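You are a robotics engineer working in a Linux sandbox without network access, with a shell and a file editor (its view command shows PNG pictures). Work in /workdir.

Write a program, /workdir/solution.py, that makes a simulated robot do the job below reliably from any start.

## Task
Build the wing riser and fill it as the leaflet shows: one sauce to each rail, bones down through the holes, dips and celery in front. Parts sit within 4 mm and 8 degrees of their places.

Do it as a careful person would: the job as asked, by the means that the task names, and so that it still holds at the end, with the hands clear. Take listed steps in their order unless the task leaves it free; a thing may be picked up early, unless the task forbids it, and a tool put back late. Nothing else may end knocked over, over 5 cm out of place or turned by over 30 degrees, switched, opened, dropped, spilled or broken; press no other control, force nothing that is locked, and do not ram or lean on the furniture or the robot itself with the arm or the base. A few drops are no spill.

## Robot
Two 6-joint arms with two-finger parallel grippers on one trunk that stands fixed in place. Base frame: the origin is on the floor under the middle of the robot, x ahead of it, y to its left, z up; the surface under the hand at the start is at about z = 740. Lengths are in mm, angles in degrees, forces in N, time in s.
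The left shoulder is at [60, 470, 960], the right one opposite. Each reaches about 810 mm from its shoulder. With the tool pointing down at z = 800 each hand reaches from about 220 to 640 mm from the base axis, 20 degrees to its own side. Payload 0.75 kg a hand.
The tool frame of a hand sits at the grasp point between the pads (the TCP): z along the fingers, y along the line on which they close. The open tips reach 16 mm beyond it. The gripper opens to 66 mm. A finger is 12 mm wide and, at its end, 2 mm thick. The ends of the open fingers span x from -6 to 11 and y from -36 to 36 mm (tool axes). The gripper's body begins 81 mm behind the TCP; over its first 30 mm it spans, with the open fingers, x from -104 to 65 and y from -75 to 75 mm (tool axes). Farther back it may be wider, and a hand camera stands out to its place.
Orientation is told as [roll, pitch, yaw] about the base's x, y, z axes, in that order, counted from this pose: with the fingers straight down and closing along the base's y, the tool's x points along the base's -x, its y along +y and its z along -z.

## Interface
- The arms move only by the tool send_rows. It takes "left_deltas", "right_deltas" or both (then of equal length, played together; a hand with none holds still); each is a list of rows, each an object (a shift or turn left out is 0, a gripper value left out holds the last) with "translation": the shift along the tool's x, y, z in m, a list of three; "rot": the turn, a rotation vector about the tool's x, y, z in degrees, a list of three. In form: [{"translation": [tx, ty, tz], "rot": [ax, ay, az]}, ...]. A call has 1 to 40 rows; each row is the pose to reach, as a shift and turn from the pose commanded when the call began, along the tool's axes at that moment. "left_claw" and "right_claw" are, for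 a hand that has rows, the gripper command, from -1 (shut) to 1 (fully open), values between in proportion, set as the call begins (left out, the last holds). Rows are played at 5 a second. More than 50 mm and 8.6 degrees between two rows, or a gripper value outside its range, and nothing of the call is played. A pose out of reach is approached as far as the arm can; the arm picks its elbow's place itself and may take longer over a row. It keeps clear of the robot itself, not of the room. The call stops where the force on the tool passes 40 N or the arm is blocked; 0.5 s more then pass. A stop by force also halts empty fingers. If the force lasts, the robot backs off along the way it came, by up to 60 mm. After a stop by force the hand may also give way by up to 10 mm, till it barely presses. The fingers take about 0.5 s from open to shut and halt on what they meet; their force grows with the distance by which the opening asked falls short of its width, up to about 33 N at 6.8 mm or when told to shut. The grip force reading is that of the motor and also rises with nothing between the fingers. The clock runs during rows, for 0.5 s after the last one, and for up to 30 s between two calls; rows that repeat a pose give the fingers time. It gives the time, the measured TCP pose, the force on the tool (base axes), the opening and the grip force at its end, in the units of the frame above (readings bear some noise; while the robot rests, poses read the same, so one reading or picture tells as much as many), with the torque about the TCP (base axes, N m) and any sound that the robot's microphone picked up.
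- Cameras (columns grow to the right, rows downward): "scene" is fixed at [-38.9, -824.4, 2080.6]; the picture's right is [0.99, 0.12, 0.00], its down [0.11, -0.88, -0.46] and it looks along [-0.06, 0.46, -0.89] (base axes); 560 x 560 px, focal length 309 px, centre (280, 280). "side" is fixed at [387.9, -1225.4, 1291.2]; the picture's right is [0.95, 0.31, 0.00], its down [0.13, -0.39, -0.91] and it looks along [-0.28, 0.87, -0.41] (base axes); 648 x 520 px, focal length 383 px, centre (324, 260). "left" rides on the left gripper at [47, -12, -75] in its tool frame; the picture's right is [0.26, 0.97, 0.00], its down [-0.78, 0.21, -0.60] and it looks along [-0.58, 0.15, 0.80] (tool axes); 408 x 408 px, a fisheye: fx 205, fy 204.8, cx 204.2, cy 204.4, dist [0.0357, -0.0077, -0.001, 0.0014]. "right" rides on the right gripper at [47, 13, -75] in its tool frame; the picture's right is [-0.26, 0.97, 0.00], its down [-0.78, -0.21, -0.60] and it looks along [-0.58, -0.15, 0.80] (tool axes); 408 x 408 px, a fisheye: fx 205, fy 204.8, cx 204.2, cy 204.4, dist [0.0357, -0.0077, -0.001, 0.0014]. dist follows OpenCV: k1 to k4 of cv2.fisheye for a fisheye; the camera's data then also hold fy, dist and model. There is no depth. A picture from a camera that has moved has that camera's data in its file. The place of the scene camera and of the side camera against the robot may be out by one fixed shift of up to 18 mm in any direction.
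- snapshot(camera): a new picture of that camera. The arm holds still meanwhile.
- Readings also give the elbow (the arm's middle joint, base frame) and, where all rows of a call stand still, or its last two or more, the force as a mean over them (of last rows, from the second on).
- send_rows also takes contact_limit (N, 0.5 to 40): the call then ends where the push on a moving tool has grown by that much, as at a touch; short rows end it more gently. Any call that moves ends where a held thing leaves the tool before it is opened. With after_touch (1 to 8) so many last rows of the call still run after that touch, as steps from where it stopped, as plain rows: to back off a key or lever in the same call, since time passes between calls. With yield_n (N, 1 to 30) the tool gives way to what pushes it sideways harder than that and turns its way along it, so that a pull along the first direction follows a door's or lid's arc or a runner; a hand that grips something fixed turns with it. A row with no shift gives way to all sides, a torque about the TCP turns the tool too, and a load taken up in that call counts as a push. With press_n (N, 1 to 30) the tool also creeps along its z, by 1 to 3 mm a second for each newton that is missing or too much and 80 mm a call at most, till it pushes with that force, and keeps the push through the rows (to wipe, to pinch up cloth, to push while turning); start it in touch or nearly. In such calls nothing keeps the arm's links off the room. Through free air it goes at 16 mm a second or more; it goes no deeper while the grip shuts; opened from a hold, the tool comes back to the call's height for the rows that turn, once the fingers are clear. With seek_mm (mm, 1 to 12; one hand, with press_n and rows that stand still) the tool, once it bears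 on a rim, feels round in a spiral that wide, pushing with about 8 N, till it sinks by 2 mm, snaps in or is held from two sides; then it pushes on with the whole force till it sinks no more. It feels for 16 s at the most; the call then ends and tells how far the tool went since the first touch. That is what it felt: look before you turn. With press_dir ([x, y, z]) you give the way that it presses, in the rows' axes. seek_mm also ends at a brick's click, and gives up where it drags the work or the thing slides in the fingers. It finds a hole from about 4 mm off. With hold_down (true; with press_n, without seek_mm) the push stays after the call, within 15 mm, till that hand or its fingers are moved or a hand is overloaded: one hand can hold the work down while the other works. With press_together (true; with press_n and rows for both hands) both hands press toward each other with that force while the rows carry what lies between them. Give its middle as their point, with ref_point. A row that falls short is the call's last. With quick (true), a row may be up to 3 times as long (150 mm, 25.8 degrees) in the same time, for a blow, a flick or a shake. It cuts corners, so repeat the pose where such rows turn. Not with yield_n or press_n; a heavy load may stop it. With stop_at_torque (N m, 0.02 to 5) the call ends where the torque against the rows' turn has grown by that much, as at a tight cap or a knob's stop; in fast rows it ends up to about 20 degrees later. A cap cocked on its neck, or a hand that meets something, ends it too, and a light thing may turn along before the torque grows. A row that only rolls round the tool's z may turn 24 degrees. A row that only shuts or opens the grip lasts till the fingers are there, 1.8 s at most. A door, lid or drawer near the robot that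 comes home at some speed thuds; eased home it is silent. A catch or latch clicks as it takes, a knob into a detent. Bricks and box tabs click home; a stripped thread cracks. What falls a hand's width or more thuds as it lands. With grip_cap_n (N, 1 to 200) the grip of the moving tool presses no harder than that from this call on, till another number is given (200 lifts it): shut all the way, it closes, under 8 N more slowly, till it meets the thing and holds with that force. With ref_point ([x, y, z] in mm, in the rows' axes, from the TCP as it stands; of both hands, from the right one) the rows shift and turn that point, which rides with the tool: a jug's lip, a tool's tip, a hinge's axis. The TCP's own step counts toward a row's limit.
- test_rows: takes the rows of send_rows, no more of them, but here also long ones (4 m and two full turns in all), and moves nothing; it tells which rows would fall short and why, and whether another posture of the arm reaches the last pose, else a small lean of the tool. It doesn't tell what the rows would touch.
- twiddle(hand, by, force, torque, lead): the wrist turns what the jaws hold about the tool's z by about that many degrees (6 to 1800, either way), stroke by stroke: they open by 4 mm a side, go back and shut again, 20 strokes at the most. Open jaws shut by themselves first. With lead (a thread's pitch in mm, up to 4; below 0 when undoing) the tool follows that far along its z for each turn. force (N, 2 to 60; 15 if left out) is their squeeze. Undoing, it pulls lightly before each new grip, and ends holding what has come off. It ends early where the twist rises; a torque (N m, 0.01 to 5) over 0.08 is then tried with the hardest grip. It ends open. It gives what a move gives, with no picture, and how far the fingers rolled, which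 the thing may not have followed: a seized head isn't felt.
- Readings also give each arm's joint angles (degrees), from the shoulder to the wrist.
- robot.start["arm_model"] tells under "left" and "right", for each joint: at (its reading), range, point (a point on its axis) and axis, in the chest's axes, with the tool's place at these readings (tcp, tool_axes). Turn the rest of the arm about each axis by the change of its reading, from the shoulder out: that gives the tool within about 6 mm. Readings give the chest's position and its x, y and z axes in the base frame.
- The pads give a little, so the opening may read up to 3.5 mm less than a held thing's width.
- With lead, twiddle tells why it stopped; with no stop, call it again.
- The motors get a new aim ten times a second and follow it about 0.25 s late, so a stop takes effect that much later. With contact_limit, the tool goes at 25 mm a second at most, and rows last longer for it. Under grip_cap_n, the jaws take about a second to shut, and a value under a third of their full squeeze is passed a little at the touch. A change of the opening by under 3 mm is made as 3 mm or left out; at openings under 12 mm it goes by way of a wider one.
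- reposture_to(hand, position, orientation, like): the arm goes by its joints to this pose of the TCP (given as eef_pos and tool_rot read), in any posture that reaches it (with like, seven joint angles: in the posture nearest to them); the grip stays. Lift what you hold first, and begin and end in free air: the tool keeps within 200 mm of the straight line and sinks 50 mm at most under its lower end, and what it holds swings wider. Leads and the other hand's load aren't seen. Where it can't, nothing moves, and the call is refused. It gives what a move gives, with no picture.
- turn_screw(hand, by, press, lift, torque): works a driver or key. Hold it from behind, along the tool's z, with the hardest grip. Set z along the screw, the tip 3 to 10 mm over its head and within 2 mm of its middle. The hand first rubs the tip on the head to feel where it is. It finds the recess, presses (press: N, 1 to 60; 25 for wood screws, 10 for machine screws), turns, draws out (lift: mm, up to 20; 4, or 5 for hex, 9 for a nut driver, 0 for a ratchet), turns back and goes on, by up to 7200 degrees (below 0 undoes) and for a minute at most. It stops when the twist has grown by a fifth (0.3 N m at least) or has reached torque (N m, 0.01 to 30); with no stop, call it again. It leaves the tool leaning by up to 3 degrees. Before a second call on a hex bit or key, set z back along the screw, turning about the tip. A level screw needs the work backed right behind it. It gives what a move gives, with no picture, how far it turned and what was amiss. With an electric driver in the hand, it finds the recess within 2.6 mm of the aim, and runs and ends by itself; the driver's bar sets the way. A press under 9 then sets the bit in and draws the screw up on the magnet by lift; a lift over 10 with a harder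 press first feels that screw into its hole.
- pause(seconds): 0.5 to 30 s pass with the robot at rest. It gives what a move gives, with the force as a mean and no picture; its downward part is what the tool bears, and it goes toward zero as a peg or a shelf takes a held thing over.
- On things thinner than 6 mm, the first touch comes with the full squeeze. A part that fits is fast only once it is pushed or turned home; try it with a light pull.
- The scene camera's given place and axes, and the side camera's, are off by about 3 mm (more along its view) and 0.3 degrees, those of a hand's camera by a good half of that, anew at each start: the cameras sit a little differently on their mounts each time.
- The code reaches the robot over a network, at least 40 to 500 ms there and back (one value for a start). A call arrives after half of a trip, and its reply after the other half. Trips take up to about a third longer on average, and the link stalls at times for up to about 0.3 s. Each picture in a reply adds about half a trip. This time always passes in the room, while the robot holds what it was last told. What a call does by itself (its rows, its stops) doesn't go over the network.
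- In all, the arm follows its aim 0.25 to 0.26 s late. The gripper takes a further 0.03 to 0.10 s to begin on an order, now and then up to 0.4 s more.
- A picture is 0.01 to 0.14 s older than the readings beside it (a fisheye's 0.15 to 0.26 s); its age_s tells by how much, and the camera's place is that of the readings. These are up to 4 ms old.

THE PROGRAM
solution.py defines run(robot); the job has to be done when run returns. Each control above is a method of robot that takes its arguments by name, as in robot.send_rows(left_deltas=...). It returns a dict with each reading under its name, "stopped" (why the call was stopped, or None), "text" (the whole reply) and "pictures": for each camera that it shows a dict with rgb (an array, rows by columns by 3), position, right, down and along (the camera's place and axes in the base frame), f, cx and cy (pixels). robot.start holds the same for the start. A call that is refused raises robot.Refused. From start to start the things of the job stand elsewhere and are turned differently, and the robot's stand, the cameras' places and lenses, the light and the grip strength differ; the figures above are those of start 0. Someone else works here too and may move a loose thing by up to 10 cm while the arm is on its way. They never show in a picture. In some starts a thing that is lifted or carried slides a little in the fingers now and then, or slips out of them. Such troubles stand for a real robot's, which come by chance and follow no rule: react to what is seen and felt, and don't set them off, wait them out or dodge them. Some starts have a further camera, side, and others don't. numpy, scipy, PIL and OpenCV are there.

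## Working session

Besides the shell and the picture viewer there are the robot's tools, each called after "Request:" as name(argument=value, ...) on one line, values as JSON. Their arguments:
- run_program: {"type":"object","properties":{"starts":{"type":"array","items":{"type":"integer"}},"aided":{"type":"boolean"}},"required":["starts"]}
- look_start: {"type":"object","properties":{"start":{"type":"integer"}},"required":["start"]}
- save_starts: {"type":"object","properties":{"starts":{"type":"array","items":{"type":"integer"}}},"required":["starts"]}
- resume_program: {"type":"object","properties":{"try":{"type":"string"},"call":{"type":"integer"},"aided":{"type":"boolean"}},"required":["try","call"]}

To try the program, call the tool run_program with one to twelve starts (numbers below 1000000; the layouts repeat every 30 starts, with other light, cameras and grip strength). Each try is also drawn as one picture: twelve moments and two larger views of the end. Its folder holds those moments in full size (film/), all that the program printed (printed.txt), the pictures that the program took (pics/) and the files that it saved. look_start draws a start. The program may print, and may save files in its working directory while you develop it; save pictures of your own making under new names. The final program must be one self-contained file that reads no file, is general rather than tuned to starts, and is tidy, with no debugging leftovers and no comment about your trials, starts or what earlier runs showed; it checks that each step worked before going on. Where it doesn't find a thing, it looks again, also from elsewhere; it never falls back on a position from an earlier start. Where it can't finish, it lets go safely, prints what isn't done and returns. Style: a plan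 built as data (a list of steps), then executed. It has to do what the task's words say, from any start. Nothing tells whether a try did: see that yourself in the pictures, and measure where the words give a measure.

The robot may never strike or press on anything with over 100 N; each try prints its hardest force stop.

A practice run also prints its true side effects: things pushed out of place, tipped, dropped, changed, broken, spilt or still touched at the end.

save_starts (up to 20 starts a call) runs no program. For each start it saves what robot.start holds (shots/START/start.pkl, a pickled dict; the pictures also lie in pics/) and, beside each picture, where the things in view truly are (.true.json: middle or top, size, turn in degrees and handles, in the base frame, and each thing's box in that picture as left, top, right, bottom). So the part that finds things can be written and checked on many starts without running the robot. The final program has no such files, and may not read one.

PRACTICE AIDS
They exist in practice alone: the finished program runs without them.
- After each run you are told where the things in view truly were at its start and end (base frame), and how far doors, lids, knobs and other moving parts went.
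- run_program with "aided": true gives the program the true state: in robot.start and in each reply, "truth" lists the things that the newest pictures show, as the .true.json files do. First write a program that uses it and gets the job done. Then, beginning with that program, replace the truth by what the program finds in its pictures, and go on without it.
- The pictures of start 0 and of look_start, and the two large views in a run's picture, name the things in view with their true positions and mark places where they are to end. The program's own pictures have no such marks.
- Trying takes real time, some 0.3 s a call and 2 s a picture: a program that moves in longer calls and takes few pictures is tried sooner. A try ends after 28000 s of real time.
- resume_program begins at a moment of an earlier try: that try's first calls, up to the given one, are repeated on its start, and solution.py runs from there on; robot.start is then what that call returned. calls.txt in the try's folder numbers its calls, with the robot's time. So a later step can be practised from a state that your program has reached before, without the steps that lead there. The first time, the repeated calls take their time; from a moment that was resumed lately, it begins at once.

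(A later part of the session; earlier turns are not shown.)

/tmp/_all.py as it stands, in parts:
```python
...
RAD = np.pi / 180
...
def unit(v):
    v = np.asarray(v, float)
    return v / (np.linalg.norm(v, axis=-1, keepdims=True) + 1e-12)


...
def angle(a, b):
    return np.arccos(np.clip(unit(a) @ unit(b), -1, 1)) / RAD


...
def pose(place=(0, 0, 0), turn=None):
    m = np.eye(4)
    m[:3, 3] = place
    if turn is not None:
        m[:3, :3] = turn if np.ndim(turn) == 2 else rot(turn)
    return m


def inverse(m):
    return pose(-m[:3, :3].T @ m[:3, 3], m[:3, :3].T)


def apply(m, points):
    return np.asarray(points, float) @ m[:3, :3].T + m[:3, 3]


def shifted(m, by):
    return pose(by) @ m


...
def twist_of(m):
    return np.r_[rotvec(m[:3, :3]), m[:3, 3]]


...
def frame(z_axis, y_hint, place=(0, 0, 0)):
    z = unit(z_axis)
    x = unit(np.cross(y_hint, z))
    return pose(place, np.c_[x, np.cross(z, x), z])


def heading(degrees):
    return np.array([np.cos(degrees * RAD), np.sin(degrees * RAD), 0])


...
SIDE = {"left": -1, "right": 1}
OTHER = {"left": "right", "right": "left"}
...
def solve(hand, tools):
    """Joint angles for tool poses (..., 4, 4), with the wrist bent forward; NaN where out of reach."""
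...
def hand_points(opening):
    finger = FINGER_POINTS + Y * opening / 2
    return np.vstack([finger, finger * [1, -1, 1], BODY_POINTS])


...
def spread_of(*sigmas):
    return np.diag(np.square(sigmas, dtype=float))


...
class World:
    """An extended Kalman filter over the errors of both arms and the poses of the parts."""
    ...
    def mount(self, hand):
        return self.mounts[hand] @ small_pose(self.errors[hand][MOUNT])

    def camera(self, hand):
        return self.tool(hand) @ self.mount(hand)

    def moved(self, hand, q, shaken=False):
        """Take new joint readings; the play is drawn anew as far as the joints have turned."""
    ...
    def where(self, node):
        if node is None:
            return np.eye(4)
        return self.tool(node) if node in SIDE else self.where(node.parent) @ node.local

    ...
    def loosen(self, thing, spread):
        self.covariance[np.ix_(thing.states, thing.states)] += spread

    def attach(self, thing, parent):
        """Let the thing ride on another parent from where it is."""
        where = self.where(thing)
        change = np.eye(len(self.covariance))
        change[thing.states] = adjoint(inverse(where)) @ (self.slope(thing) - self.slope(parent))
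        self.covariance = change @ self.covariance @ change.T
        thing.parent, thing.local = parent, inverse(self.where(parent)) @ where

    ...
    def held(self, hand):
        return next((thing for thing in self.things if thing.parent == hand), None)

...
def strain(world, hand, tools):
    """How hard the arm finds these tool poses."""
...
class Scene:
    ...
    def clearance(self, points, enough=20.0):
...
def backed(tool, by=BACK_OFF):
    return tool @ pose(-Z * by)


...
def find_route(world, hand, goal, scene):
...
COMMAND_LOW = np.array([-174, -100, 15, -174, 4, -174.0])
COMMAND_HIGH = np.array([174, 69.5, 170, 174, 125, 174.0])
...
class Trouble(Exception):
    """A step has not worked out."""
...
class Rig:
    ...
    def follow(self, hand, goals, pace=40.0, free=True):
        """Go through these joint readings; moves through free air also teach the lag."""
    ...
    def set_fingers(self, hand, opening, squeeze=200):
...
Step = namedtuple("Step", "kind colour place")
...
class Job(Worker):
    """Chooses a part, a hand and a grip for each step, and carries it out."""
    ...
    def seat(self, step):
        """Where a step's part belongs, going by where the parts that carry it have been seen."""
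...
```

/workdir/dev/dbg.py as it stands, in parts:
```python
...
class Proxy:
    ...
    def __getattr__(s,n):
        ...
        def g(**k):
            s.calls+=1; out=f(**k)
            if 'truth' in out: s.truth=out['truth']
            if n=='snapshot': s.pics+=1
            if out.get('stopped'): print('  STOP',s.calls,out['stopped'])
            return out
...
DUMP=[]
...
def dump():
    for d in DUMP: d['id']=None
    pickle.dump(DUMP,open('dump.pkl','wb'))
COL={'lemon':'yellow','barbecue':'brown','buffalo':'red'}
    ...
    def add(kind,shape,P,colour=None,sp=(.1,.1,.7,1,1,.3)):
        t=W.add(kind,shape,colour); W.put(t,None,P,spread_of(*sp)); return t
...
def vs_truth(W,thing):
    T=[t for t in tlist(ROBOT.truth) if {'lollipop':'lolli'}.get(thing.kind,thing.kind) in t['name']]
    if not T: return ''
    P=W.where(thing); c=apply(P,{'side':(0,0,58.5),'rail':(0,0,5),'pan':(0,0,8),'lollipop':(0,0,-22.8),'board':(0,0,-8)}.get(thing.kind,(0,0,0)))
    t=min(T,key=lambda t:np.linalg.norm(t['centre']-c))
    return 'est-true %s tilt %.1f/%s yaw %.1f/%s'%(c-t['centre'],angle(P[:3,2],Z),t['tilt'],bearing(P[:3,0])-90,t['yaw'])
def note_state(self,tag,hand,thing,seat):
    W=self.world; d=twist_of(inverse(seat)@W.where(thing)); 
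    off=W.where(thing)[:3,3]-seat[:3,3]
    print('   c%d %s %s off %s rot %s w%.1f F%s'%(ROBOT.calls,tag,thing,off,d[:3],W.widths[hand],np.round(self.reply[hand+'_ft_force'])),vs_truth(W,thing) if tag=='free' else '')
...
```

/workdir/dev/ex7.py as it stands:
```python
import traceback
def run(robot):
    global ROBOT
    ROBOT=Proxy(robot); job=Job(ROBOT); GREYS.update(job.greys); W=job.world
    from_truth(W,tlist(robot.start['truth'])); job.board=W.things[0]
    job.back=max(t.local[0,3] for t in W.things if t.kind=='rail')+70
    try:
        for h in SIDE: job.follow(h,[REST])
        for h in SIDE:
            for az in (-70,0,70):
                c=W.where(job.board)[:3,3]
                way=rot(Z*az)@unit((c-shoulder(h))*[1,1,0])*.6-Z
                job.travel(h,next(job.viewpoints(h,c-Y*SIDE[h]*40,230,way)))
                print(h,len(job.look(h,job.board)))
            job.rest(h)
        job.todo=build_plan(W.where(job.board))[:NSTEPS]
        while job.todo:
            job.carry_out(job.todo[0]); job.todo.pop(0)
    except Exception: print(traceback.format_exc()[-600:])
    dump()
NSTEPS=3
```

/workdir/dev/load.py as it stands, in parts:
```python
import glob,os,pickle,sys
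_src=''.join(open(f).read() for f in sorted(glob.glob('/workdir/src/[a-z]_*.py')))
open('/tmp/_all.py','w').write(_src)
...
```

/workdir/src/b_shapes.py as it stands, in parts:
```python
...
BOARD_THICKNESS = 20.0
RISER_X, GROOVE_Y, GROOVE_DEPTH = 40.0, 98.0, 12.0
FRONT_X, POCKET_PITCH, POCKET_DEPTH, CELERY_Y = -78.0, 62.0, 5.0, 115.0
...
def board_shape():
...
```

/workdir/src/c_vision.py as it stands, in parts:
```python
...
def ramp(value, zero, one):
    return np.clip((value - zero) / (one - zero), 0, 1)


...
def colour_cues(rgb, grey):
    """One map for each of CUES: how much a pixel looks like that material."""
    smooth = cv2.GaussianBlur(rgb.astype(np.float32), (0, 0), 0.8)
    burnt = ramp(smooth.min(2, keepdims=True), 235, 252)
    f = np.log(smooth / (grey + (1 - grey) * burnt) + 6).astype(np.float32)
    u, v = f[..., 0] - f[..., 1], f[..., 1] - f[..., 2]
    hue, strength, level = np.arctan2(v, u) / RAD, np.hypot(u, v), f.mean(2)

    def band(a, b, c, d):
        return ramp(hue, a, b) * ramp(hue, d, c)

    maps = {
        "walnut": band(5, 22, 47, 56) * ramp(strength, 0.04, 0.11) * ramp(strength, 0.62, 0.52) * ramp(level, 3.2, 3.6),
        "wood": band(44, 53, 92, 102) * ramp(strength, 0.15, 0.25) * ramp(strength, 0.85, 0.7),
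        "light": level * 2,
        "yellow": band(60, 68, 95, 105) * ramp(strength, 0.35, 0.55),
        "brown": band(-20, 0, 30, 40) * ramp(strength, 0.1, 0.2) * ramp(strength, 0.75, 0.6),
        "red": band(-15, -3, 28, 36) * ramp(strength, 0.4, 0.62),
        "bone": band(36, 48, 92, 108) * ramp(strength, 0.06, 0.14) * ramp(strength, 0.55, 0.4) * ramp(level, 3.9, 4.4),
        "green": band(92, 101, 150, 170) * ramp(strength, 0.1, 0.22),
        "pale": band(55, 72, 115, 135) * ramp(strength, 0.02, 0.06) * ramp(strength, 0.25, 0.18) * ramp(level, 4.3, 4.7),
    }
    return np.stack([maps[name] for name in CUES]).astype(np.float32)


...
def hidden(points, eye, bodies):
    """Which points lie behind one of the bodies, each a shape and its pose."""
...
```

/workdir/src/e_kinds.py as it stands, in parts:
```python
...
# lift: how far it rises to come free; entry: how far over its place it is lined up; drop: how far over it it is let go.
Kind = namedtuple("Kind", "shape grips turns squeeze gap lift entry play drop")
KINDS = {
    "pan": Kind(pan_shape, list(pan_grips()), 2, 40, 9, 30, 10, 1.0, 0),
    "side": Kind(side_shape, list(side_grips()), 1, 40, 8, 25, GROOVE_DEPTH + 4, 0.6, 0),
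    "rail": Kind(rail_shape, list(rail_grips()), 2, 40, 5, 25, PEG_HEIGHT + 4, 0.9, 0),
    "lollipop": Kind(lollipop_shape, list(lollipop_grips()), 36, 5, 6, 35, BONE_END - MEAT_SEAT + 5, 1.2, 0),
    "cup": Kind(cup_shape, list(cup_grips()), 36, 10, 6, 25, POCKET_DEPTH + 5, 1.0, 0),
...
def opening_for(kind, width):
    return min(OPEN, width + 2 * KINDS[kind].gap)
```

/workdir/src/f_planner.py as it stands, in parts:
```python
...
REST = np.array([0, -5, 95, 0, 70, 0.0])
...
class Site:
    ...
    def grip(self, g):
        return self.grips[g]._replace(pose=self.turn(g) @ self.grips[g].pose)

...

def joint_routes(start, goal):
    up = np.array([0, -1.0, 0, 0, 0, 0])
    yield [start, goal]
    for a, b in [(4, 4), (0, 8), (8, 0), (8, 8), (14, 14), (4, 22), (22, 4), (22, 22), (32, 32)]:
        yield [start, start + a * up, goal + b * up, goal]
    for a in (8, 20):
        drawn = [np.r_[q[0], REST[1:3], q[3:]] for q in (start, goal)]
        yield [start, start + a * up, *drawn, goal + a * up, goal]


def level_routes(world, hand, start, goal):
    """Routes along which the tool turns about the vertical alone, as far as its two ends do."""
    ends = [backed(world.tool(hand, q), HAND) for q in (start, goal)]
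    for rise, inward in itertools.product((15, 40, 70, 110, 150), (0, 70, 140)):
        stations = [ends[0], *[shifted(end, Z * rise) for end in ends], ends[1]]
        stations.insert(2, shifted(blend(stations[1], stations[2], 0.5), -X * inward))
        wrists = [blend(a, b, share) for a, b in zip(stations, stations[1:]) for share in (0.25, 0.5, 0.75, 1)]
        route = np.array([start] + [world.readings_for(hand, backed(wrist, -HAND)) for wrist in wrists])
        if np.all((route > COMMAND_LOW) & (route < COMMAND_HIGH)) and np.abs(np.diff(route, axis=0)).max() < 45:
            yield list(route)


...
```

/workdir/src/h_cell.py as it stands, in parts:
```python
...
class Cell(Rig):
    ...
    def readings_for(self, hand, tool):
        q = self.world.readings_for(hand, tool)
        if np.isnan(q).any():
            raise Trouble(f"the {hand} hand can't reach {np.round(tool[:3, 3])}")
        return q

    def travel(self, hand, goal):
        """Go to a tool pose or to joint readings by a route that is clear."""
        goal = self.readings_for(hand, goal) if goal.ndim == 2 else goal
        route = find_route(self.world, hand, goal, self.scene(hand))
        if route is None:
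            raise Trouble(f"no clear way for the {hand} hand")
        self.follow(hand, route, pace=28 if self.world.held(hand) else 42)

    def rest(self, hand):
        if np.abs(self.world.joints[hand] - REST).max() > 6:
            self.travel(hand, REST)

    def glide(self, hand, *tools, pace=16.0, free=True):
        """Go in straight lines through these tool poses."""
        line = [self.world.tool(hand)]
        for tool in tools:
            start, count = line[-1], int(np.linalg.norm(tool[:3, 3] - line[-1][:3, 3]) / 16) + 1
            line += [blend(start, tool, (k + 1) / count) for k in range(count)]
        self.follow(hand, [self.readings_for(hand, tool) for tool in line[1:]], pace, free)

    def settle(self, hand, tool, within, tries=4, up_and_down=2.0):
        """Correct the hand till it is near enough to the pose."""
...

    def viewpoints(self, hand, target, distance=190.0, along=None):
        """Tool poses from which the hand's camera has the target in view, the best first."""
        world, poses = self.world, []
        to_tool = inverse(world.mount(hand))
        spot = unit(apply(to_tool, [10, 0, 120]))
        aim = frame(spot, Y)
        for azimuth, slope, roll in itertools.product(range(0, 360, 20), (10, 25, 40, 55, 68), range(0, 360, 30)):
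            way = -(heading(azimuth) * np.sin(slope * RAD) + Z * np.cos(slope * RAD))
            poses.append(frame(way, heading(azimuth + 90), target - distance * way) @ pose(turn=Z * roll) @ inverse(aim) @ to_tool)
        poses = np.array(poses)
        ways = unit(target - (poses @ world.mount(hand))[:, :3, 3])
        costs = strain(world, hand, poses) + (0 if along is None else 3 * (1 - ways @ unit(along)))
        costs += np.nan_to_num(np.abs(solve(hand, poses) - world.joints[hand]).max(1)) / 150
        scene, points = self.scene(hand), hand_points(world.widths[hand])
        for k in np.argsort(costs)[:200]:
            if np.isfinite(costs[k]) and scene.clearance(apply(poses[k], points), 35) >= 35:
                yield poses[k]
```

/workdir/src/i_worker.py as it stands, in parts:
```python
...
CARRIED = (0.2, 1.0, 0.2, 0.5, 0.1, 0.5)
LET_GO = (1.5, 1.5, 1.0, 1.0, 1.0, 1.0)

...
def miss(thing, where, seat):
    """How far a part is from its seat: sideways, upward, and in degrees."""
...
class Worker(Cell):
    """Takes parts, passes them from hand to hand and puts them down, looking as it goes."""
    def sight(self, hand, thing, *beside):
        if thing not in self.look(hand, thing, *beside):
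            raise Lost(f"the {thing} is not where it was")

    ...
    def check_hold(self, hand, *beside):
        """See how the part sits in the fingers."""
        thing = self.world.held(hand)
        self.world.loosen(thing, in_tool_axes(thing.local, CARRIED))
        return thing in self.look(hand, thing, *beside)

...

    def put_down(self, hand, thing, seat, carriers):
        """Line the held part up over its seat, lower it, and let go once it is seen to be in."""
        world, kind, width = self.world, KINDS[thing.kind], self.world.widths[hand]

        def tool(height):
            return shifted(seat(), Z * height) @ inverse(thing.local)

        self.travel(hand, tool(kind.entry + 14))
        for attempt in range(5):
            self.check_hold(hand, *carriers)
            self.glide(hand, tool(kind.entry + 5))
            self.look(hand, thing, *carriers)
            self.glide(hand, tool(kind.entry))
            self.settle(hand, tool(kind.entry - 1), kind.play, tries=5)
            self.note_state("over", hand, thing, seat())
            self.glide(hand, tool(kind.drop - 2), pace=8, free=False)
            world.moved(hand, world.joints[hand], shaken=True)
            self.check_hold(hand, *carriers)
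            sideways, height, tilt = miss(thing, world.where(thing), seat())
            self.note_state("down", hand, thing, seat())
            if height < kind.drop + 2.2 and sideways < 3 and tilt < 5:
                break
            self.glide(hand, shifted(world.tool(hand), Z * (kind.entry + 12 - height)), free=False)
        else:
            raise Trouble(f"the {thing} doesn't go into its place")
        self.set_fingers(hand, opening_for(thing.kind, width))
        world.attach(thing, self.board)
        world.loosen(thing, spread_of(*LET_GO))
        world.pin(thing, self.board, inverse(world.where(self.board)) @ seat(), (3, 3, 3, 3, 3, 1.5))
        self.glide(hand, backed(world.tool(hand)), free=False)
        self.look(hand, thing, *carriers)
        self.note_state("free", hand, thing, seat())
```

```bash
cd /workdir; python3 - <<'EOF'
def sub(p,a,b):
    p='/workdir/src/'+p; s=open(p).read(); assert a in s,(p,a); open(p,'w').write(s.replace(a,b))
sub('c_vision.py','band(5, 22, 47, 56) * ramp(strength, 0.04, 0.11) * ramp(strength, 0.62, 0.52) * ramp(level, 3.2, 3.6)','band(5, 20, 43, 50) * ramp(strength, 0.04, 0.1) * ramp(strength, 0.62, 0.52) * ramp(level, 2.8, 3.3)')
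sub('c_vision.py','band(44, 53, 92, 102) * ramp(strength, 0.15, 0.25)','band(40, 47, 92, 102) * ramp(strength, 0.1, 0.18)')
s=open('/workdir/src/h_cell.py').read()
s=s[:s.index('    def viewpoints')]+'''    def viewpoints(self, hand, points, distance, liking):
        """Tool poses from which the hand's camera sees the points, the best first; `liking` rates lines of sight."""
        world, target, to_tool = self.world, np.mean(points, 0), inverse(self.world.mount(hand))
        aim = inverse(frame(apply(to_tool, [12, 0, 120]), Y)) @ to_tool
        ways = np.array([-(heading(azimuth) * np.sin(slope * RAD) + Z * np.cos(slope * RAD))
                         for azimuth in range(0, 360, 20) for slope in (12, 28, 42, 55, 66)])
        eyes = np.array([frame(way, np.cross(Z, way), target - far * distance * way) for way in ways for far in (1, 1.3)])
        bodies = world.bodies(hand)
        shaded = np.array([hidden(points, eye[:3, 3], bodies).mean() for eye in eyes])
        poses = eyes[:, None] @ np.array([pose(turn=Z * roll) @ aim for roll in range(0, 360, 30)])
        costs = strain(world, hand, poses) + np.nan_to_num(np.abs(solve(hand, poses) - world.joints[hand]).max(-1)) / 150
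        costs += (4 * shaded - liking(eyes[:, :3, 2]) + np.arange(len(eyes)) % 2 * 0.7)[:, None]
        scene, outline = self.scene(hand), hand_points(world.widths[hand])
        for k in np.argsort(costs.ravel())[:300]:
            tool = poses.reshape(-1, 4, 4)[k]
            if np.isfinite(costs.flat[k]) and scene.clearance(apply(tool, outline), 40) >= 40:
                yield tool

    def go_and_see(self, hand, points, distance, liking):
        """Bring the hand's camera to where it sees the points; tells whether there is such a place."""
        for tool in itertools.islice(self.viewpoints(hand, np.atleast_2d(points), distance, liking), 5):
            route = find_route(self.world, hand, self.readings_for(hand, tool), self.scene(hand))
            if route:
                self.follow(hand, route)
                return True
        return False


'''
open('/workdir/src/h_cell.py','w').write(s)
s=open('/workdir/src/i_worker.py').read()
s=s[:s.index('    def put_down')]+'''    def put_down(self, hand, thing, seat, carriers):
        """Line the held part up over its seat, lower it, and let go once it is seen to be in."""
        world, kind, width = self.world, KINDS[thing.kind], self.world.widths[hand]

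        def tool(height):
            return shifted(seat(), Z * height) @ inverse(thing.local)

        def look():
            self.check_hold(hand, *carriers)
            if watched:
                self.look(OTHER[hand], thing, *carriers)

        self.travel(hand, tool(kind.entry + 14))
        own = unit(seat()[:3, 3] - world.camera(hand)[:3, 3])
        watched = kind.watch and self.go_and_see(OTHER[hand], apply(seat(), kind.watch), 190, lambda ways: -3 * (ways @ own) ** 2)
        for attempt in range(4):
            look()
            self.glide(hand, tool(kind.entry + 5))
            look()
            self.glide(hand, tool(kind.entry))
            self.settle(hand, tool(kind.entry - 1), kind.play, tries=5)
            self.note_state("over", hand, thing, seat())
            for height in np.linspace(kind.entry, kind.drop - 2, 4)[1:]:
                self.glide(hand, tool(height), pace=8, free=False)
                self.note_state("step", hand, thing, seat())
            world.moved(hand, world.joints[hand], shaken=True)
            world.loosen(self.board, spread_of(*NUDGED))
            look()
            sideways, height, tilt = miss(thing, world.where(thing), seat())
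            self.note_state("down", hand, thing, seat())
            if height < kind.drop + 2.2 + 5 * (thing.kind == "side") and sideways < 3 and tilt < 5:
                break
            self.glide(hand, shifted(world.tool(hand), Z * (kind.entry + 12 - height)), free=False)
        else:
            raise Trouble(f"the {thing} doesn't go into its place")
        self.set_fingers(hand, opening_for(thing.kind, width))
        world.attach(thing, self.board)
        world.loosen(thing, spread_of(*LET_GO))
        self.glide(hand, backed(world.tool(hand)), free=False)
        for eye in [hand] + [OTHER[hand]] * bool(watched):
            self.look(eye, thing, *carriers)
        self.note_state("free", hand, thing, seat())


'''
s=s.replace('LET_GO = (','NUDGED = (0.02, 0.02, 0.25, 0.8, 0.8, 0.02)\nLET_GO = (')
open('/workdir/src/i_worker.py','w').write(s)
s=open('/workdir/src/e_kinds.py').read()
s=s.replace('entry play drop"','entry play drop watch", defaults=[None]').replace('GROOVE_DEPTH + 4, 0.6, 0)','GROOVE_DEPTH + 4, 0.6, 0,\n                 [(x, y, 14) for x in (-72, -30, 30, 72) for y in (-8, 8)])').replace('PEG_HEIGHT + 4, 0.9, 0)','PEG_HEIGHT + 4, 0.9, 0,\n                 [(x, y, 12) for x in (-8, 8) for y in (-98, -50, 50, 98)])')
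open('/workdir/src/e_kinds.py','w').write(s)
s=open('/workdir/dev/ex7.py').read()
s=s.replace("job.travel(h,next(job.viewpoints(h,c-Y*SIDE[h]*40,230,way)))","job.go_and_see(h,c-Y*SIDE[h]*40+Z*5,230,lambda w:3*w@unit(way))").replace("print(h,len(job.look(h,job.board)))","job.look(h,job.board)").replace('NSTEPS=3','NSTEPS=5')
open('/workdir/dev/ex7.py','w').write(s)
EOF
dev/mk.sh dbg.py ex7.py
```

```text
(no output)
```

Request:
run_program(starts=[0], aided=true)

```text
start 0: the program ran to its end; ended at 189 s after 124 calls; force stops 0; side effects: none; picture: runs/012_start0/film.png
truly, at the start (base frame, mm): wing riser board middle [499.0, 7.0, 752.0], turned -93.0 degrees; drip pan middle [415.0, 268.0, 752.0], turned -90.0 degrees; stepped side middle [419.0, 427.0, 802.0], turned -90.0 degrees; stepped side middle [419.0, 383.0, 802.0], turned -90.0 degrees; wing rail middle [520.0, 315.0, 757.0], turned -90.0 degrees; buffalo chicken lollipop middle [501.0, -248.0, 760.0], turned -92.0 degrees; buffalo chicken lollipop middle [599.0, -312.0, 760.0], turned -92.0 degrees; buffalo chicken lollipop middle [404.0, -184.0, 760.0], turned -92.0 degrees; wing rail middle [576.0, 315.0, 757.0], turned -90.0 degrees; barbecue chicken lollipop middle [603.0, -192.0, 760.0], turned -92.0 degrees; barbecue chicken lollipop middle [401.0, -244.0, 760.0], turned -92.0 degrees; barbecue chicken lollipop middle [499.0, -308.0, 760.0], turned -92.0 degrees; wing rail middle [632.0, 315.0, 757.0], turned -90.0 degrees; lemon chicken lollipop middle [399.0, -304.0, 760.0], turned -92.0 degrees; lemon chicken lollipop middle [503.0, -188.0, 760.0], turned -92.0 degrees; lemon chicken lollipop middle [601.0, -251.0, 760.0], turned -92.0 degrees
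truly, at the end (base frame, mm): wing riser board middle [499.0, 7.0, 752.0], turned -93.0 degrees; drip pan middle [541.0, 4.0, 768.0], turned 87.0 degrees; stepped side middle [535.0, -93.0, 806.0], turned -93.0 degrees; stepped side middle [544.0, 104.0, 806.0], turned -93.0 degrees; wing rail middle [520.0, 315.0, 757.0], turned -90.0 degrees; buffalo chicken lollipop middle [501.0, -248.0, 760.0], turned -92.0 degrees; buffalo chicken lollipop middle [599.0, -312.0, 760.0], turned -92.0 degrees; buffalo chicken lollipop middle [404.0, -184.0, 760.0], turned -92.0 degrees; wing rail middle [576.0, 315.0, 757.0], turned -90.0 degrees; barbecue chicken lollipop middle [603.0, -192.0, 760.0], turned -92.0 degrees; barbecue chicken lollipop middle [401.0, -244.0, 760.0], turned -92.0 degrees; barbecue chicken lollipop middle [499.0, -308.0, 760.0], turned -92.0 degrees; wing rail middle [632.0, 315.0, 757.0], turned -90.0 degrees; lemon chicken lollipop middle [399.0, -304.0, 760.0], turned -92.0 degrees; lemon chicken lollipop middle [503.0, -188.0, 760.0], turned -92.0 degrees; lemon chicken lollipop middle [601.0, -251.0, 760.0], turned -92.0 degrees
c18 t35 cpu3 pan l>l cost 0.5 lean 30 at [62.5 -5.5 17.5]
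   c34 over pan off [0.5 0.5 8.7] rot [ 0.  -0.1 -0. ] w2.4 F[ 1.  0. -0.] 
   c35 step pan off [-0.5  1.4  4. ] rot [-0.2 -0.1  0.2] w2.4 F[ 1. -1. -0.] 
   c36 step pan off [-0.7  0.6  1.6] rot [-0.1 -0.   0.1] w2.4 F[-5.  4.  1.] 
   c37 step pan off [ 0.6 -0.4 -0.1] rot [ 0.2 -0.   0.1] w2.4 F[-1.  1.  2.] 
   c38 down pan off [ 0.1 -0.6 -0.5] rot [ 1.1 -0.2  0.3] w2.4 F[-1.  1.  2.] 
   c41 free pan off [ 1.3 -0.4  0.7] rot [ 1.  -0.3  0.2] w20.4 F[ 6. -5. -1.] est-true [-1.2  0.6  0.7] tilt 1.0/0 yaw 87.3/87.0
c41 t67 cpu4 side l>r cost 2.7 lean 36 at [39.5  0.  86.5]
   c80 over side off [-0.7 -1.5 13.2] rot [-0.4  0.2 -0.1] w7.9 F[ 1.  2. -3.] 
   c81 step side off [ 0.5 -0.4  9.2] rot [-0.4 -0.1  0.1] w7.9 F[-2. -4.  1.] 
   c82 step side off [ 0.2 -0.1  4.3] rot [-0.3 -0.2  0.2] w7.9 F[-3. -3.  1.] 
   c83 step side off [0.6 0.2 0.6] rot [0.1 0.  0. ] w7.9 F[-5. -4.  3.] 
   c85 down side off [0.3 0.5 0.7] rot [ 0.2  0.1 -0.2] w7.9 F[-5. -4.  3.] 
   c89 free side off [0.2 0.3 0.3] rot [ 0.3  0.1 -0.2] w24.0 F[ 4.  4. -2.] est-true [-0.8  0.3  0.8] tilt 0.3/0 yaw -93.0/-93.0
c89 t135 cpu7 side l>l cost 0.0 lean 12 at [-11.2   0.   67.5]
   c115 over side off [-0.1  1.5 15. ] rot [0.3 0.  0. ] w7.9 F[-1.  2. -2.] 
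   c116 step side off [-0.5 -0.3 10.4] rot [-0.   0.2  0. ] w7.9 F[-4.  4.  1.] 
   c117 step side off [-0.5 -0.1  7.1] rot [-0.   0.2  0. ] w7.9 F[ 2. -1.  2.] 
   c118 step side off [-0.3 -0.1  0.5] rot [ 0.1  0.1 -0.2] w7.9 F[-3.  2.  3.] 
   c120 down side off [-0.4 -0.3  1. ] rot [0.1 0.2 0. ] w7.9 F[-3.  2.  3.] 
   c124 free side off [-0.1  0.6  0.9] rot [-0.   0.4  0.2] w24.0 F[ 3. -2. -2.] est-true [ 0.4 -0.6  1.3] tilt 0.4/0 yaw -92.5/-93.0
c124 t189 cpu10 rail l>l cost 0.1 lean 30 at [ 0.   4.  11.9]
Traceback (most recent call last):
  File "solution.py", line 1610, in run
    job.carry_out(job.todo[0]); job.todo.pop(0)
    ~~~~~~~~~~~~~^^^^^^^^^^^^^
  File "solution.py", line 1526, in carry_out
    self.rest(OTHER[way.picker])
    ~~~~~~~~~^^^^^^^^^^^^^^^^^^^
  File "solution.py", line 1255, in rest
    self.travel(hand, REST)
    ~~~~~~~~~~~^^^^^^^^^^^^
  File "solution.py", line 1250, in travel
    raise Trouble(f"no clear way for the {hand} hand")
<run_path>.Trouble: no clear way for the right hand
```

```bash
cd /workdir; cat > dev/ed.py <<'EOF'
def sub(p,a,b):
    p='/workdir/'+(p if '/' in p else 'src/'+p); s=open(p).read(); assert s.count(a)>=1,(p,a); open(p,'w').write(s.replace(a,b))
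def cut(p,a,z,b):
    "replace from a up to (not including) z; z None = end"
    p='/workdir/'+(p if '/' in p else 'src/'+p); s=open(p).read(); i=s.index(a); j=len(s) if z is None else s.index(z,i+1); open(p,'w').write(s[:i]+b+s[j:])
EOF
cd dev; python3 - <<'EOF'
from ed import *
cut('f_planner.py','def joint_routes','def level_routes','''def joint_routes(start, goal):
    up = np.array([0, -1.0, 0, 0, 0, 0])
    yield [start, goal]
    for a, b in [(4, 4), (0, 8), (8, 0), (8, 8), (14, 14), (4, 22), (22, 4), (22, 22), (32, 32)]:
        yield [start, start + a * up, goal + b * up, goal]
    for a in (0, 8, 20):
        yield [start, start + a * up, np.r_[goal[:3], start[3:]] + a * up, goal + a * up, goal]
        yield [start, start + a * up, np.r_[start[:3], goal[3:]] + a * up, goal + a * up, goal]
        yield [start, start + a * up, *[np.r_[q[0], REST[1:3], q[3:]] for q in (start, goal)], goal + a * up, goal]
    for aside in np.random.default_rng(0).standard_normal((60, 2, 6)) * [12, 10, 12, 8, 8, 8] + [-6, -14, 6, 0, 0, 0]:
        yield [start, *np.clip([start, goal] + aside, COMMAND_LOW + 5, COMMAND_HIGH - 5), goal]


''')
sub('i_worker.py',''' + 5 * (thing.kind == "side")''','')
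sub('i_worker.py','''        self.note_state("free", hand, thing, seat())
''','''        self.note_state("free", hand, thing, seat())
        self.rest(OTHER[hand])
''')
sub('h_cell.py','''        route = find_route(self.world, hand, goal, self.scene(hand))
        if route is None:
            raise''','''        route = find_route(self.world, hand, goal, self.scene(hand))
        if route is None and not self.world.held(OTHER[hand]):
            aside = find_route(self.world, OTHER[hand], REST, self.scene(OTHER[hand]))
            if aside:
                self.follow(OTHER[hand], aside)
                route = find_route(self.world, hand, goal, self.scene(hand))
        if route is None:
            raise''')
sub('b_shapes.py','40.0, 98.0, 12.0','40.0, 98.0, 12.0')
cut('dev/dbg.py','def note_state',None,'''LOGF=None
def log(*a):
    global LOGF
    LOGF=LOGF or open('log.txt','w',buffering=1); print(*a,file=LOGF)
def note_state(self,tag,hand,thing,seat):
    W=self.world; d=twist_of(inverse(seat)@W.where(thing)); off=W.where(thing)[:3,3]-seat[:3,3]
    log('   c%d p%d %s off %s rot %s w%.1f F%s'%(ROBOT.calls,len(DUMP)-1,tag,off,d[:3],W.widths[hand],np.round(self.reply[hand+'_ft_force'])),vs_truth(W,thing) if tag=='free' else '')
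STATES=[]
def snap(job,tag):
    W=job.world; ix=lambda n:W.things.index(n) if isinstance(n,Thing) else n
    STATES.append(dict(tag=tag,call=ROBOT.calls,mounts=W.mounts,joints=dict(W.joints),errors={h:e.copy() for h,e in W.errors.items()},cov=W.covariance.astype(np.float64).copy(),widths=dict(W.widths),back=job.back,greys=job.greys,
      things=[(t.kind,t.colour,ix(t.parent),t.local.copy(),tuple(t.step) if t.step else None) for t in W.things],todo=[tuple(s) for s in getattr(job,'todo',[])],command=dict(job.command),way=dict(job.way),bias={h:b.copy() for h,b in job.bias.items()}))
def note_way(self,way):
    W=self.world; snap(self,str(way.thing))
    if np.isinf(way.cost): return
    T=W.where(way.thing)@way.grip.pose
    log('#%d c%d p%d t%.0f cpu%.0f %s %s>%s cost %.1f lean %.0f at %s'%(len(STATES)-1,ROBOT.calls,len(DUMP),self.reply['time'],time.process_time(),way.thing,way.picker[0],way.placer[0],way.cost,angle(T[:3,2],-Z),way.grip.pose[:3,3]))
Worker.note_state=note_state; Worker.note_way=note_way
''')
sub('dev/dbg.py',"print('  STOP'","log('  STOP'")
sub('dev/dbg.py',"    pickle.dump(DUMP,open('dump.pkl','wb'))","    pickle.dump(DUMP,open('dump.pkl','wb')); pickle.dump(STATES,open('states.pkl','wb'))")
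sub('dev/ex7.py',"except Exception: print(traceback.format_exc()[-600:])","except Exception as e: log(traceback.format_exc()); print(len(job.todo),'left:',repr(e)); snap(job,'end')")
sub('dev/ex7.py',"NSTEPS=5","NSTEPS=16")
open('/workdir/dev/load.py','a').write('''
def make_shape(k,c): return board_shape() if k=='board' else KINDS[k].shape(*([c] if c else []))
def restore(run,i=-1):
    S=pickle.load(open(sorted(glob.glob(f'/workdir/runs/{run}*/states.pkl'))[-1],'rb'))[i]
    W=World(S['mounts'],S['joints']); W.errors=S['errors']; W.widths=S['widths']
    for k,c,p,l,st in S['things']: t=W.add(k,make_shape(k,c),c); t.local=l; t.step=Step(*st) if st else None
    for t,(k,c,p,l,st) in zip(W.things,S['things']): t.parent=W.things[p] if isinstance(p,int) else p
    W.covariance=S['cov']; job=Job.__new__(Job); job.world=W; job.back=S['back']; job.board=W.things[0]; job.todo=[Step(*s) for s in S['todo']]
    return job
''')
EOF
cd ..; dev/mk.sh dbg.py ex7.py
```

```text
(no output)
```

Request:
run_program(starts=[0,3], aided=true)

```text
start 0: the program ran to its end; ended at 774 s after 487 calls; force stops 0; side effects: none; picture: runs/013_start0/film.png
truly, at the start (base frame, mm): wing riser board middle [499.0, 7.0, 752.0], turned -93.0 degrees; drip pan middle [415.0, 268.0, 752.0], turned -90.0 degrees; stepped side middle [419.0, 427.0, 802.0], turned -90.0 degrees; stepped side middle [419.0, 383.0, 802.0], turned -90.0 degrees; wing rail middle [520.0, 315.0, 757.0], turned -90.0 degrees; buffalo chicken lollipop middle [501.0, -248.0, 760.0], turned -92.0 degrees; buffalo chicken lollipop middle [599.0, -312.0, 760.0], turned -92.0 degrees; buffalo chicken lollipop middle [404.0, -184.0, 760.0], turned -92.0 degrees; wing rail middle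 [576.0, 315.0, 757.0], turned -90.0 degrees; barbecue chicken lollipop middle [603.0, -192.0, 760.0], turned -92.0 degrees; barbecue chicken lollipop middle [401.0, -244.0, 760.0], turned -92.0 degrees; barbecue chicken lollipop middle [499.0, -308.0, 760.0], turned -92.0 degrees; wing rail middle [632.0, 315.0, 757.0], turned -90.0 degrees; lemon chicken lollipop middle [399.0, -304.0, 760.0], turned -92.0 degrees; lemon chicken lollipop middle [503.0, -188.0, 760.0], turned -92.0 degrees; lemon chicken lollipop middle [601.0, -251.0, 760.0], turned -92.0 degrees
truly, at the end (base frame, mm): wing riser board middle [499.0, 7.0, 752.0], turned -93.0 degrees; drip pan middle [541.0, 5.0, 768.0], turned 87.0 degrees; stepped side middle [534.0, -92.0, 806.0], turned -93.0 degrees; stepped side middle [544.0, 104.0, 806.0], turned -93.0 degrees; wing rail middle [494.0, 8.0, 815.0], turned -93.0 degrees; buffalo chicken lollipop middle [494.0, 8.0, 817.0], turned -91.0 degrees; buffalo chicken lollipop middle [599.0, -314.0, 760.0], turned -92.0 degrees; buffalo chicken lollipop middle [491.0, -50.0, 817.0], turned -106.0 degrees; wing rail middle [540.0, 5.0, 835.0], turned -93.0 degrees; barbecue chicken lollipop middle [543.0, 63.0, 837.0], turned 4.0 degrees; barbecue chicken lollipop middle [537.0, -53.0, 837.0], turned -96.0 degrees; barbecue chicken lollipop middle [540.0, 5.0, 837.0], turned -89.0 degrees; wing rail middle [586.0, 3.0, 855.0], turned -93.0 degrees; lemon chicken lollipop middle [584.0, -54.0, 857.0], turned -91.0 degrees; lemon chicken lollipop middle [587.0, 3.0, 857.0], turned -97.0 degrees; lemon chicken lollipop middle [589.0, 61.0, 857.0], turned -38.0 degrees
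2 left: Lost('the right hand missed the red lollipop')

start 3: the program ran to its end; ended at 300 s after 230 calls; force stops 0; side effects: wings rail is still touched; picture: runs/013_start3/film.png
truly, at the start (base frame, mm): wing riser board middle [516.0, -4.0, 752.0], turned -90.0 degrees; drip pan middle [415.0, 268.0, 752.0], turned -90.0 degrees; stepped side middle [419.0, 427.0, 802.0], turned -90.0 degrees; stepped side middle [419.0, 383.0, 802.0], turned -90.0 degrees; wing rail middle [520.0, 315.0, 757.0], turned -90.0 degrees; buffalo chicken lollipop middle [505.0, -251.0, 760.0], turned -91.0 degrees; buffalo chicken lollipop middle [603.0, -313.0, 760.0], turned -91.0 degrees; buffalo chicken lollipop middle [406.0, -189.0, 760.0], turned -91.0 degrees; wing rail middle [576.0, 315.0, 757.0], turned -90.0 degrees; barbecue chicken lollipop middle [606.0, -193.0, 760.0], turned -91.0 degrees; barbecue chicken lollipop middle [404.0, -248.0, 760.0], turned -91.0 degrees; barbecue chicken lollipop middle [503.0, -311.0, 760.0], turned -91.0 degrees; wing rail middle [632.0, 315.0, 757.0], turned -90.0 degrees; lemon chicken lollipop middle [403.0, -308.0, 760.0], turned -91.0 degrees; lemon chicken lollipop middle [506.0, -191.0, 760.0], turned -91.0 degrees; lemon chicken lollipop middle [604.0, -253.0, 760.0], turned -91.0 degrees
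truly, at the end (base frame, mm): wing riser board middle [516.0, -4.0, 752.0], turned -90.0 degrees; drip pan middle [558.0, -5.0, 768.0], turned 90.0 degrees; stepped side middle [556.0, -107.0, 807.0], turned -90.0 degrees; stepped side middle [557.0, 89.0, 807.0], turned -90.0 degrees; wing rail middle [511.0, -10.0, 815.0], turned 90.0 degrees; buffalo chicken lollipop middle [505.0, -251.0, 760.0], turned -91.0 degrees; buffalo chicken lollipop middle [603.0, -313.0, 760.0], turned -91.0 degrees; buffalo chicken lollipop middle [406.0, -189.0, 760.0], turned -91.0 degrees; wing rail middle [557.0, -12.0, 835.0], turned -91.0 degrees; barbecue chicken lollipop middle [606.0, -193.0, 760.0], turned -91.0 degrees; barbecue chicken lollipop middle [404.0, -248.0, 760.0], turned -91.0 degrees; barbecue chicken lollipop middle [503.0, -311.0, 760.0], turned -91.0 degrees; wing rail middle [445.0, 154.0, 901.0], turned -81.0 degrees; lemon chicken lollipop middle [403.0, -308.0, 760.0], turned -91.0 degrees; lemon chicken lollipop middle [506.0, -191.0, 760.0], turned -91.0 degrees; lemon chicken lollipop middle [604.0, -253.0, 760.0], turned -91.0 degrees
11 left: Trouble('the left arm was stopped: stopped in row 17 (left hand): the arm was blocked (hand on the other arm); the commanded pose is now the measured one')
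```

```bash
cd /workdir; grep -v " step " runs/013_start0/log.txt | cut -c1-170 | tail -n +13 | grep -v "^ *File\|^    \|Traceback"; echo; grep -v " step " runs/013_start3/log.txt | cut -c1-170 | head -32
```

```text
#3 c130 p43 t204 cpu11 rail l>l cost 0.1 lean 30 at [ 0.   4.  11.9]
   c151 p50 over off [ 0.3  0.4 18. ] rot [0.  0.1 0. ] w35.2 F[-6.  5. -1.] 
   c156 p52 down off [-0.6 -0.7  0.5] rot [-0.   0.4 -0. ] w35.2 F[-1.  1.  4.] 
   c160 p54 free off [-0.5 -0.4  0.5] rot [-0.1  1.  -0. ] w45.1 F[ 7. -5. -1.] est-true [-0.1  0.2  0.6] tilt 1.0/0 yaw -92.9/-93.0
#4 c161 p55 t258 cpu16 rail l>l cost 0.6 lean 40 at [ 0.  30.1 11.1]
   c186 p62 over off [-1.  -0.6 17.1] rot [ 0.1 -0.  -0.3] w34.9 F[ 6. -5. -3.] 
   c191 p64 down off [ 0.6 -0.3  0.8] rot [-0.5  0.1 -0.1] w34.9 F[-6.  3.  3.] 
   c195 p66 free off [-0.4 -0.4  0.3] rot [-0.1  0.5 -0.5] w44.9 F[ 7. -4. -1.] est-true [-0.9 -0.9  0.3] tilt 0.5/0 yaw -93.2/-93.0
#5 c196 p67 t311 cpu20 rail l>r cost 3.9 lean 20 at [ 0.  27.7 12.5]
   c235 p79 over off [-0.4  0.3 20.3] rot [0.2 0.  0.1] w35.1 F[-6. -3.  2.] 
   c240 p81 down off [ 0.8 -0.3  0.6] rot [ 0. -0. -0.] w35.1 F[-5. -2.  4.] 
   c244 p83 free off [ 0.  -0.   0.4] rot [0.  0.7 0. ] w45.1 F[ 6.  4. -2.] est-true [-0.5  0.3  0.6] tilt 0.6/0 yaw -92.7/-93.0
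#6 c245 p84 t385 cpu23 yellow lollipop r>r cost 0.1 lean 16 at [-5.6 -1.   1.9]
   c265 p89 over off [ 0.2  0.6 48.3] rot [-0.1 -0.3  0.2] w31.8 F[0. 1. 2.] 
   c269 p90 down off [ 0.4 -0.1  0.8] rot [-0.1 -0.3 -0.2] w31.8 F[-3. -4.  1.] 
   c272 p91 free off [-0.  -0.2 -1. ] rot [ 0.1 -0.3 -0.6] w43.8 F[ 4.  6. -3.] est-true [0.1 0.1 0.4] tilt 0.4/3 yaw -93.2/-97.0
#7 c272 p92 t423 cpu28 yellow lollipop r>l cost 2.2 lean 27 at [ -9.3   1.6 -53.4]
   c307 p102 over off [ 0.9 -0.  49.5] rot [ 0.  -0.2  0.1] w31.8 F[ 1. -0.  1.] 
   c311 p103 down off [ 0.5  1.1 -0.4] rot [-0.1  0.4  0.4] w31.6 F[-5.  2.  2.] 
   c314 p104 free off [-0.1  1.4 -0.6] rot [-0.3 -0.4  0.5] w43.6 F[ 6. -3. -2.] est-true [-0.9  0.7  0.8] tilt 0.6/2 yaw -42.3/-38.0
#8 c314 p105 t501 cpu31 yellow lollipop r>r cost 0.0 lean 31 at [-4.9  0.   3.5]
   c332 p110 over off [ 0.5 -1.1 46.9] rot [-0.1  0.  -0.1] w33.1 F[0. 1. 2.] 
   c336 p111 down off [-0.1  0.5 -0.1] rot [-0.  -0.2  0.1] w33.1 F[0. 1. 2.] 
   c339 p112 free off [ 0.4  0.1 -1.1] rot [ 0.4  0.  -0.2] w45.1 F[ 4.  6. -2.] est-true [0.2 0.8 0.3] tilt 0.5/3 yaw -92.9/-91.0
#9 c339 p113 t538 cpu32 brown lollipop r>r cost 0.0 lean 19 at [-5.5  0.   2.4]
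   c356 p118 over off [-0.6 -1.  47.2] rot [-0.2 -0.2 -0.2] w33.4 F[-5. -7. -1.] 
   c360 p119 down off [ 0.2 -0.2 -0.3] rot [-0.1 -0.   0. ] w33.4 F[-4. -6.  3.] 
   c363 p120 free off [0.7 1.3 0.1] rot [ 0.4 -0.2  0.2] w45.4 F[ 4.  7. -3.] est-true [-0.2  2.6  1.5] tilt 0.5/0 yaw -92.4/-89.0
#10 c363 p121 t572 cpu34 brown lollipop r>r cost 0.0 lean 32 at [-4.9  0.   3.5]
   c379 p126 over off [-0.5 -1.  47.5] rot [-0.  -0.1 -0.2] w33.4 F[-4. -5. -0.] 
   c383 p127 down off [-0.1  0.  -0.6] rot [-0.2 -0.1 -0. ] w33.4 F[-0. -1.  3.] 
   c386 p128 free off [-0.6 -0.4 -5. ] rot [-0.4 -0.2  0. ] w45.4 F[ 4.  6. -1.] est-true [-1.5  1.5 -3.6] tilt 0.4/1 yaw -102.4/-96.0
#11 c386 p129 t605 cpu37 brown lollipop r>l cost 2.2 lean 27 at [ -9.3  -1.6 -53.4]
   c420 p139 over off [-0.3  1.1 46.5] rot [ 0.1 -0.2 -0.1] w32.2 F[ 1. -1.  2.] 
   c424 p140 down off [-0.8  0.4 -0.5] rot [-0.  -0.3  0.2] w32.2 F[-2.  3.  2.] 
   c427 p141 free off [-0.7  0.1 -0.5] rot [ 0.1 -0.1  0.4] w44.2 F[ 3. -4. -2.] est-true [-1.8  2.4  1. ] tilt 0.2/1 yaw 7.7/4.0
#12 c427 p142 t682 cpu40 red lollipop r>r cost 0.0 lean 13 at [-5.7  0.   1.9]
   c445 p147 over off [ 0.2 -0.6 46.7] rot [-0.  -0.2 -0.3] w32.7 F[0. 1. 0.] 
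   c449 p148 down off [0.8 0.7 0.5] rot [ 0.2 -0.5  0.1] w32.7 F[-4. -6.  2.] 
   c452 p149 free off [0.9 1.4 0.2] rot [ 0.2 -0.4  0. ] w44.7 F[ 2.  6. -2.] est-true [-0.4  2.6  1.4] tilt 0.5/6 yaw -92.6/-91.0
#13 c452 p150 t721 cpu41 red lollipop r>r cost 0.0 lean 7 at [-5.9  0.   1.2]
   c468 p155 over off [ 0.3  0.1 49.5] rot [ 0.1  0.1 -0. ] w31.9 F[-1. -3.  1.] 
   c472 p156 down off [ 0.3 -0.1  0.3] rot [-0.2  0.1 -0. ] w31.9 F[-3. -6.  2.] 
   c475 p157 free off [0.1 0.6 0.1] rot [ 0.4 -1.5 -0.3] w44.9 F[ 2.  5. -3.] est-true [-0.1  1.1  1.1] tilt 1.7/1 yaw -102.9/-106.0
#14 c475 p158 t754 cpu44 red lollipop r>l cost 2.2 lean 4 at [ -9.8   0.  -48.3]
<run_path>.Lost: the right hand missed the red lollipop


#0 c18 p6 t33 cpu3 pan l>l cost 0.5 lean 30 at [62.5 -5.5 17.5]
   c39 p11 over off [-0.9  1.6  6.1] rot [-0.  -0.3  0.3] w2.4 F[ 6. -5. -3.] 
   c43 p12 down off [ 1.5 -0.7  0.1] rot [0.4 0.1 0.1] w2.4 F[ 3. -0.  5.] 
   c46 p13 free off [ 1.3 -0.5  0.4] rot [ 0.7 -0.4  0.2] w20.4 F[ 5. -5. -1.] est-true [-0.6  0.1  0.3] tilt 0.8/0 yaw 89.6/90.0
#1 c46 p14 t68 cpu5 side l>r cost 2.6 lean 36 at [39.5  0.  86.5]
   c87 p26 over off [ 1.1 -0.4 15.9] rot [ 0.  -0.4 -0.3] w8.2 F[ 0.  1. -4.] 
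   c92 p28 down off [0.4 0.3 0.1] rot [ 0.1  0.1 -0.2] w8.2 F[-3. -3.  3.] 
   c96 p30 free off [0.3 0.1 0.1] rot [ 0.2 -0.  -0.2] w24.1 F[ 3.  3. -4.] est-true [-0.5 -0.5  0.7] tilt 0.2/0 yaw -90.6/-91.0
#2 c97 p31 t137 cpu8 side l>l cost 0.1 lean 12 at [-11.2   0.   67.5]
   c121 p38 over off [ 0.2 -0.6 15.4] rot [-0.   0.1 -0.1] w8.2 F[-2.  1. -1.] 
   c126 p40 down off [ 0.3 -0.7  1.1] rot [-0.4 -0.3  0.1] w8.2 F[-2.  0.  2.] 
   c130 p42 free off [0.4 0.1 0.5] rot [0.2 0.6 0.3] w24.1 F[ 6. -6. -0.] est-true [ 1.  -0.7  0.9] tilt 0.6/0 yaw -90.0/-90.0
#3 c131 p43 t182 cpu11 rail l>l cost 0.2 lean 30 at [  0.  -29.   11.9]
   c154 p50 over off [-0.2  0.1 17.8] rot [-0.1  0.2 -0. ] w35.0 F[ 0. -0. -3.] 
   c159 p52 down off [ 3.9 -4.  15.4] rot [0.3 1.1 0.3] w35.0 F[ 2. -2. 13.] 
   c167 p56 over off [-0.2 -0.7 19. ] rot [ 0.1 -0.1 -0.1] w35.0 F[ 6. -5. -2.] 
   c172 p58 down off [ 0.4 -1.3  1. ] rot [0.1 0.  0. ] w35.0 F[ 1. -0.  2.] 
   c176 p60 free off [-0.1 -0.4  0.2] rot [-0.  -0.9  0.2] w44.9 F[ 6. -5. -2.] est-true [-0.1 -0.8  0.2] tilt 0.9/0 yaw 89.8/90.0
#4 c178 p61 t234 cpu15 rail l>l cost 1.0 lean 40 at [ 0.  30.1 11.1]
   c200 p68 over off [ 0.9 -0.3 20.2] rot [-0.1  0.1  0.2] w35.0 F[ 6. -4. -2.] 
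   c205 p70 down off [ 0.3 -1.7  0.7] rot [-0.2 -0.2 -0.2] w35.0 F[-2.  2.  5.] 
   c209 p72 free off [ 0.  -0.4  0.5] rot [-0.1  0.5 -0.1] w44.9 F[ 7. -5. -2.] est-true [ 0.2 -0.5  0.3] tilt 0.6/0 yaw -90.7/-91.0
#5 c211 p73 t273 cpu18 rail l>r cost 4.2 lean 20 at [ 0.   2.7 12.5]
  STOP 229 stopped in row 17 (left hand): the arm was blocked (hand on the other arm); the commanded pose is now the measured one
Traceback (most recent call last):
  File "solution.py", line 1629, in run
    job.carry_out(job.todo[0]); job.todo.pop(0)
    ~~~~~~~~~~~~~^^^^^^^^^^^^^
  File "solution.py", line 1538, in carry_out
    self.hand_over(way.picker, way.thing, way.second_grip, way.meeting_pose)
    ~~~~~~~~~~~~~~^^^^^^^^^^^^^^^^^^^^^^^^^^^^^^^^^^^^^^^^^^^^^^^^^^^^^^^^^^
  File "solution.py", line 1396, in hand_over
```

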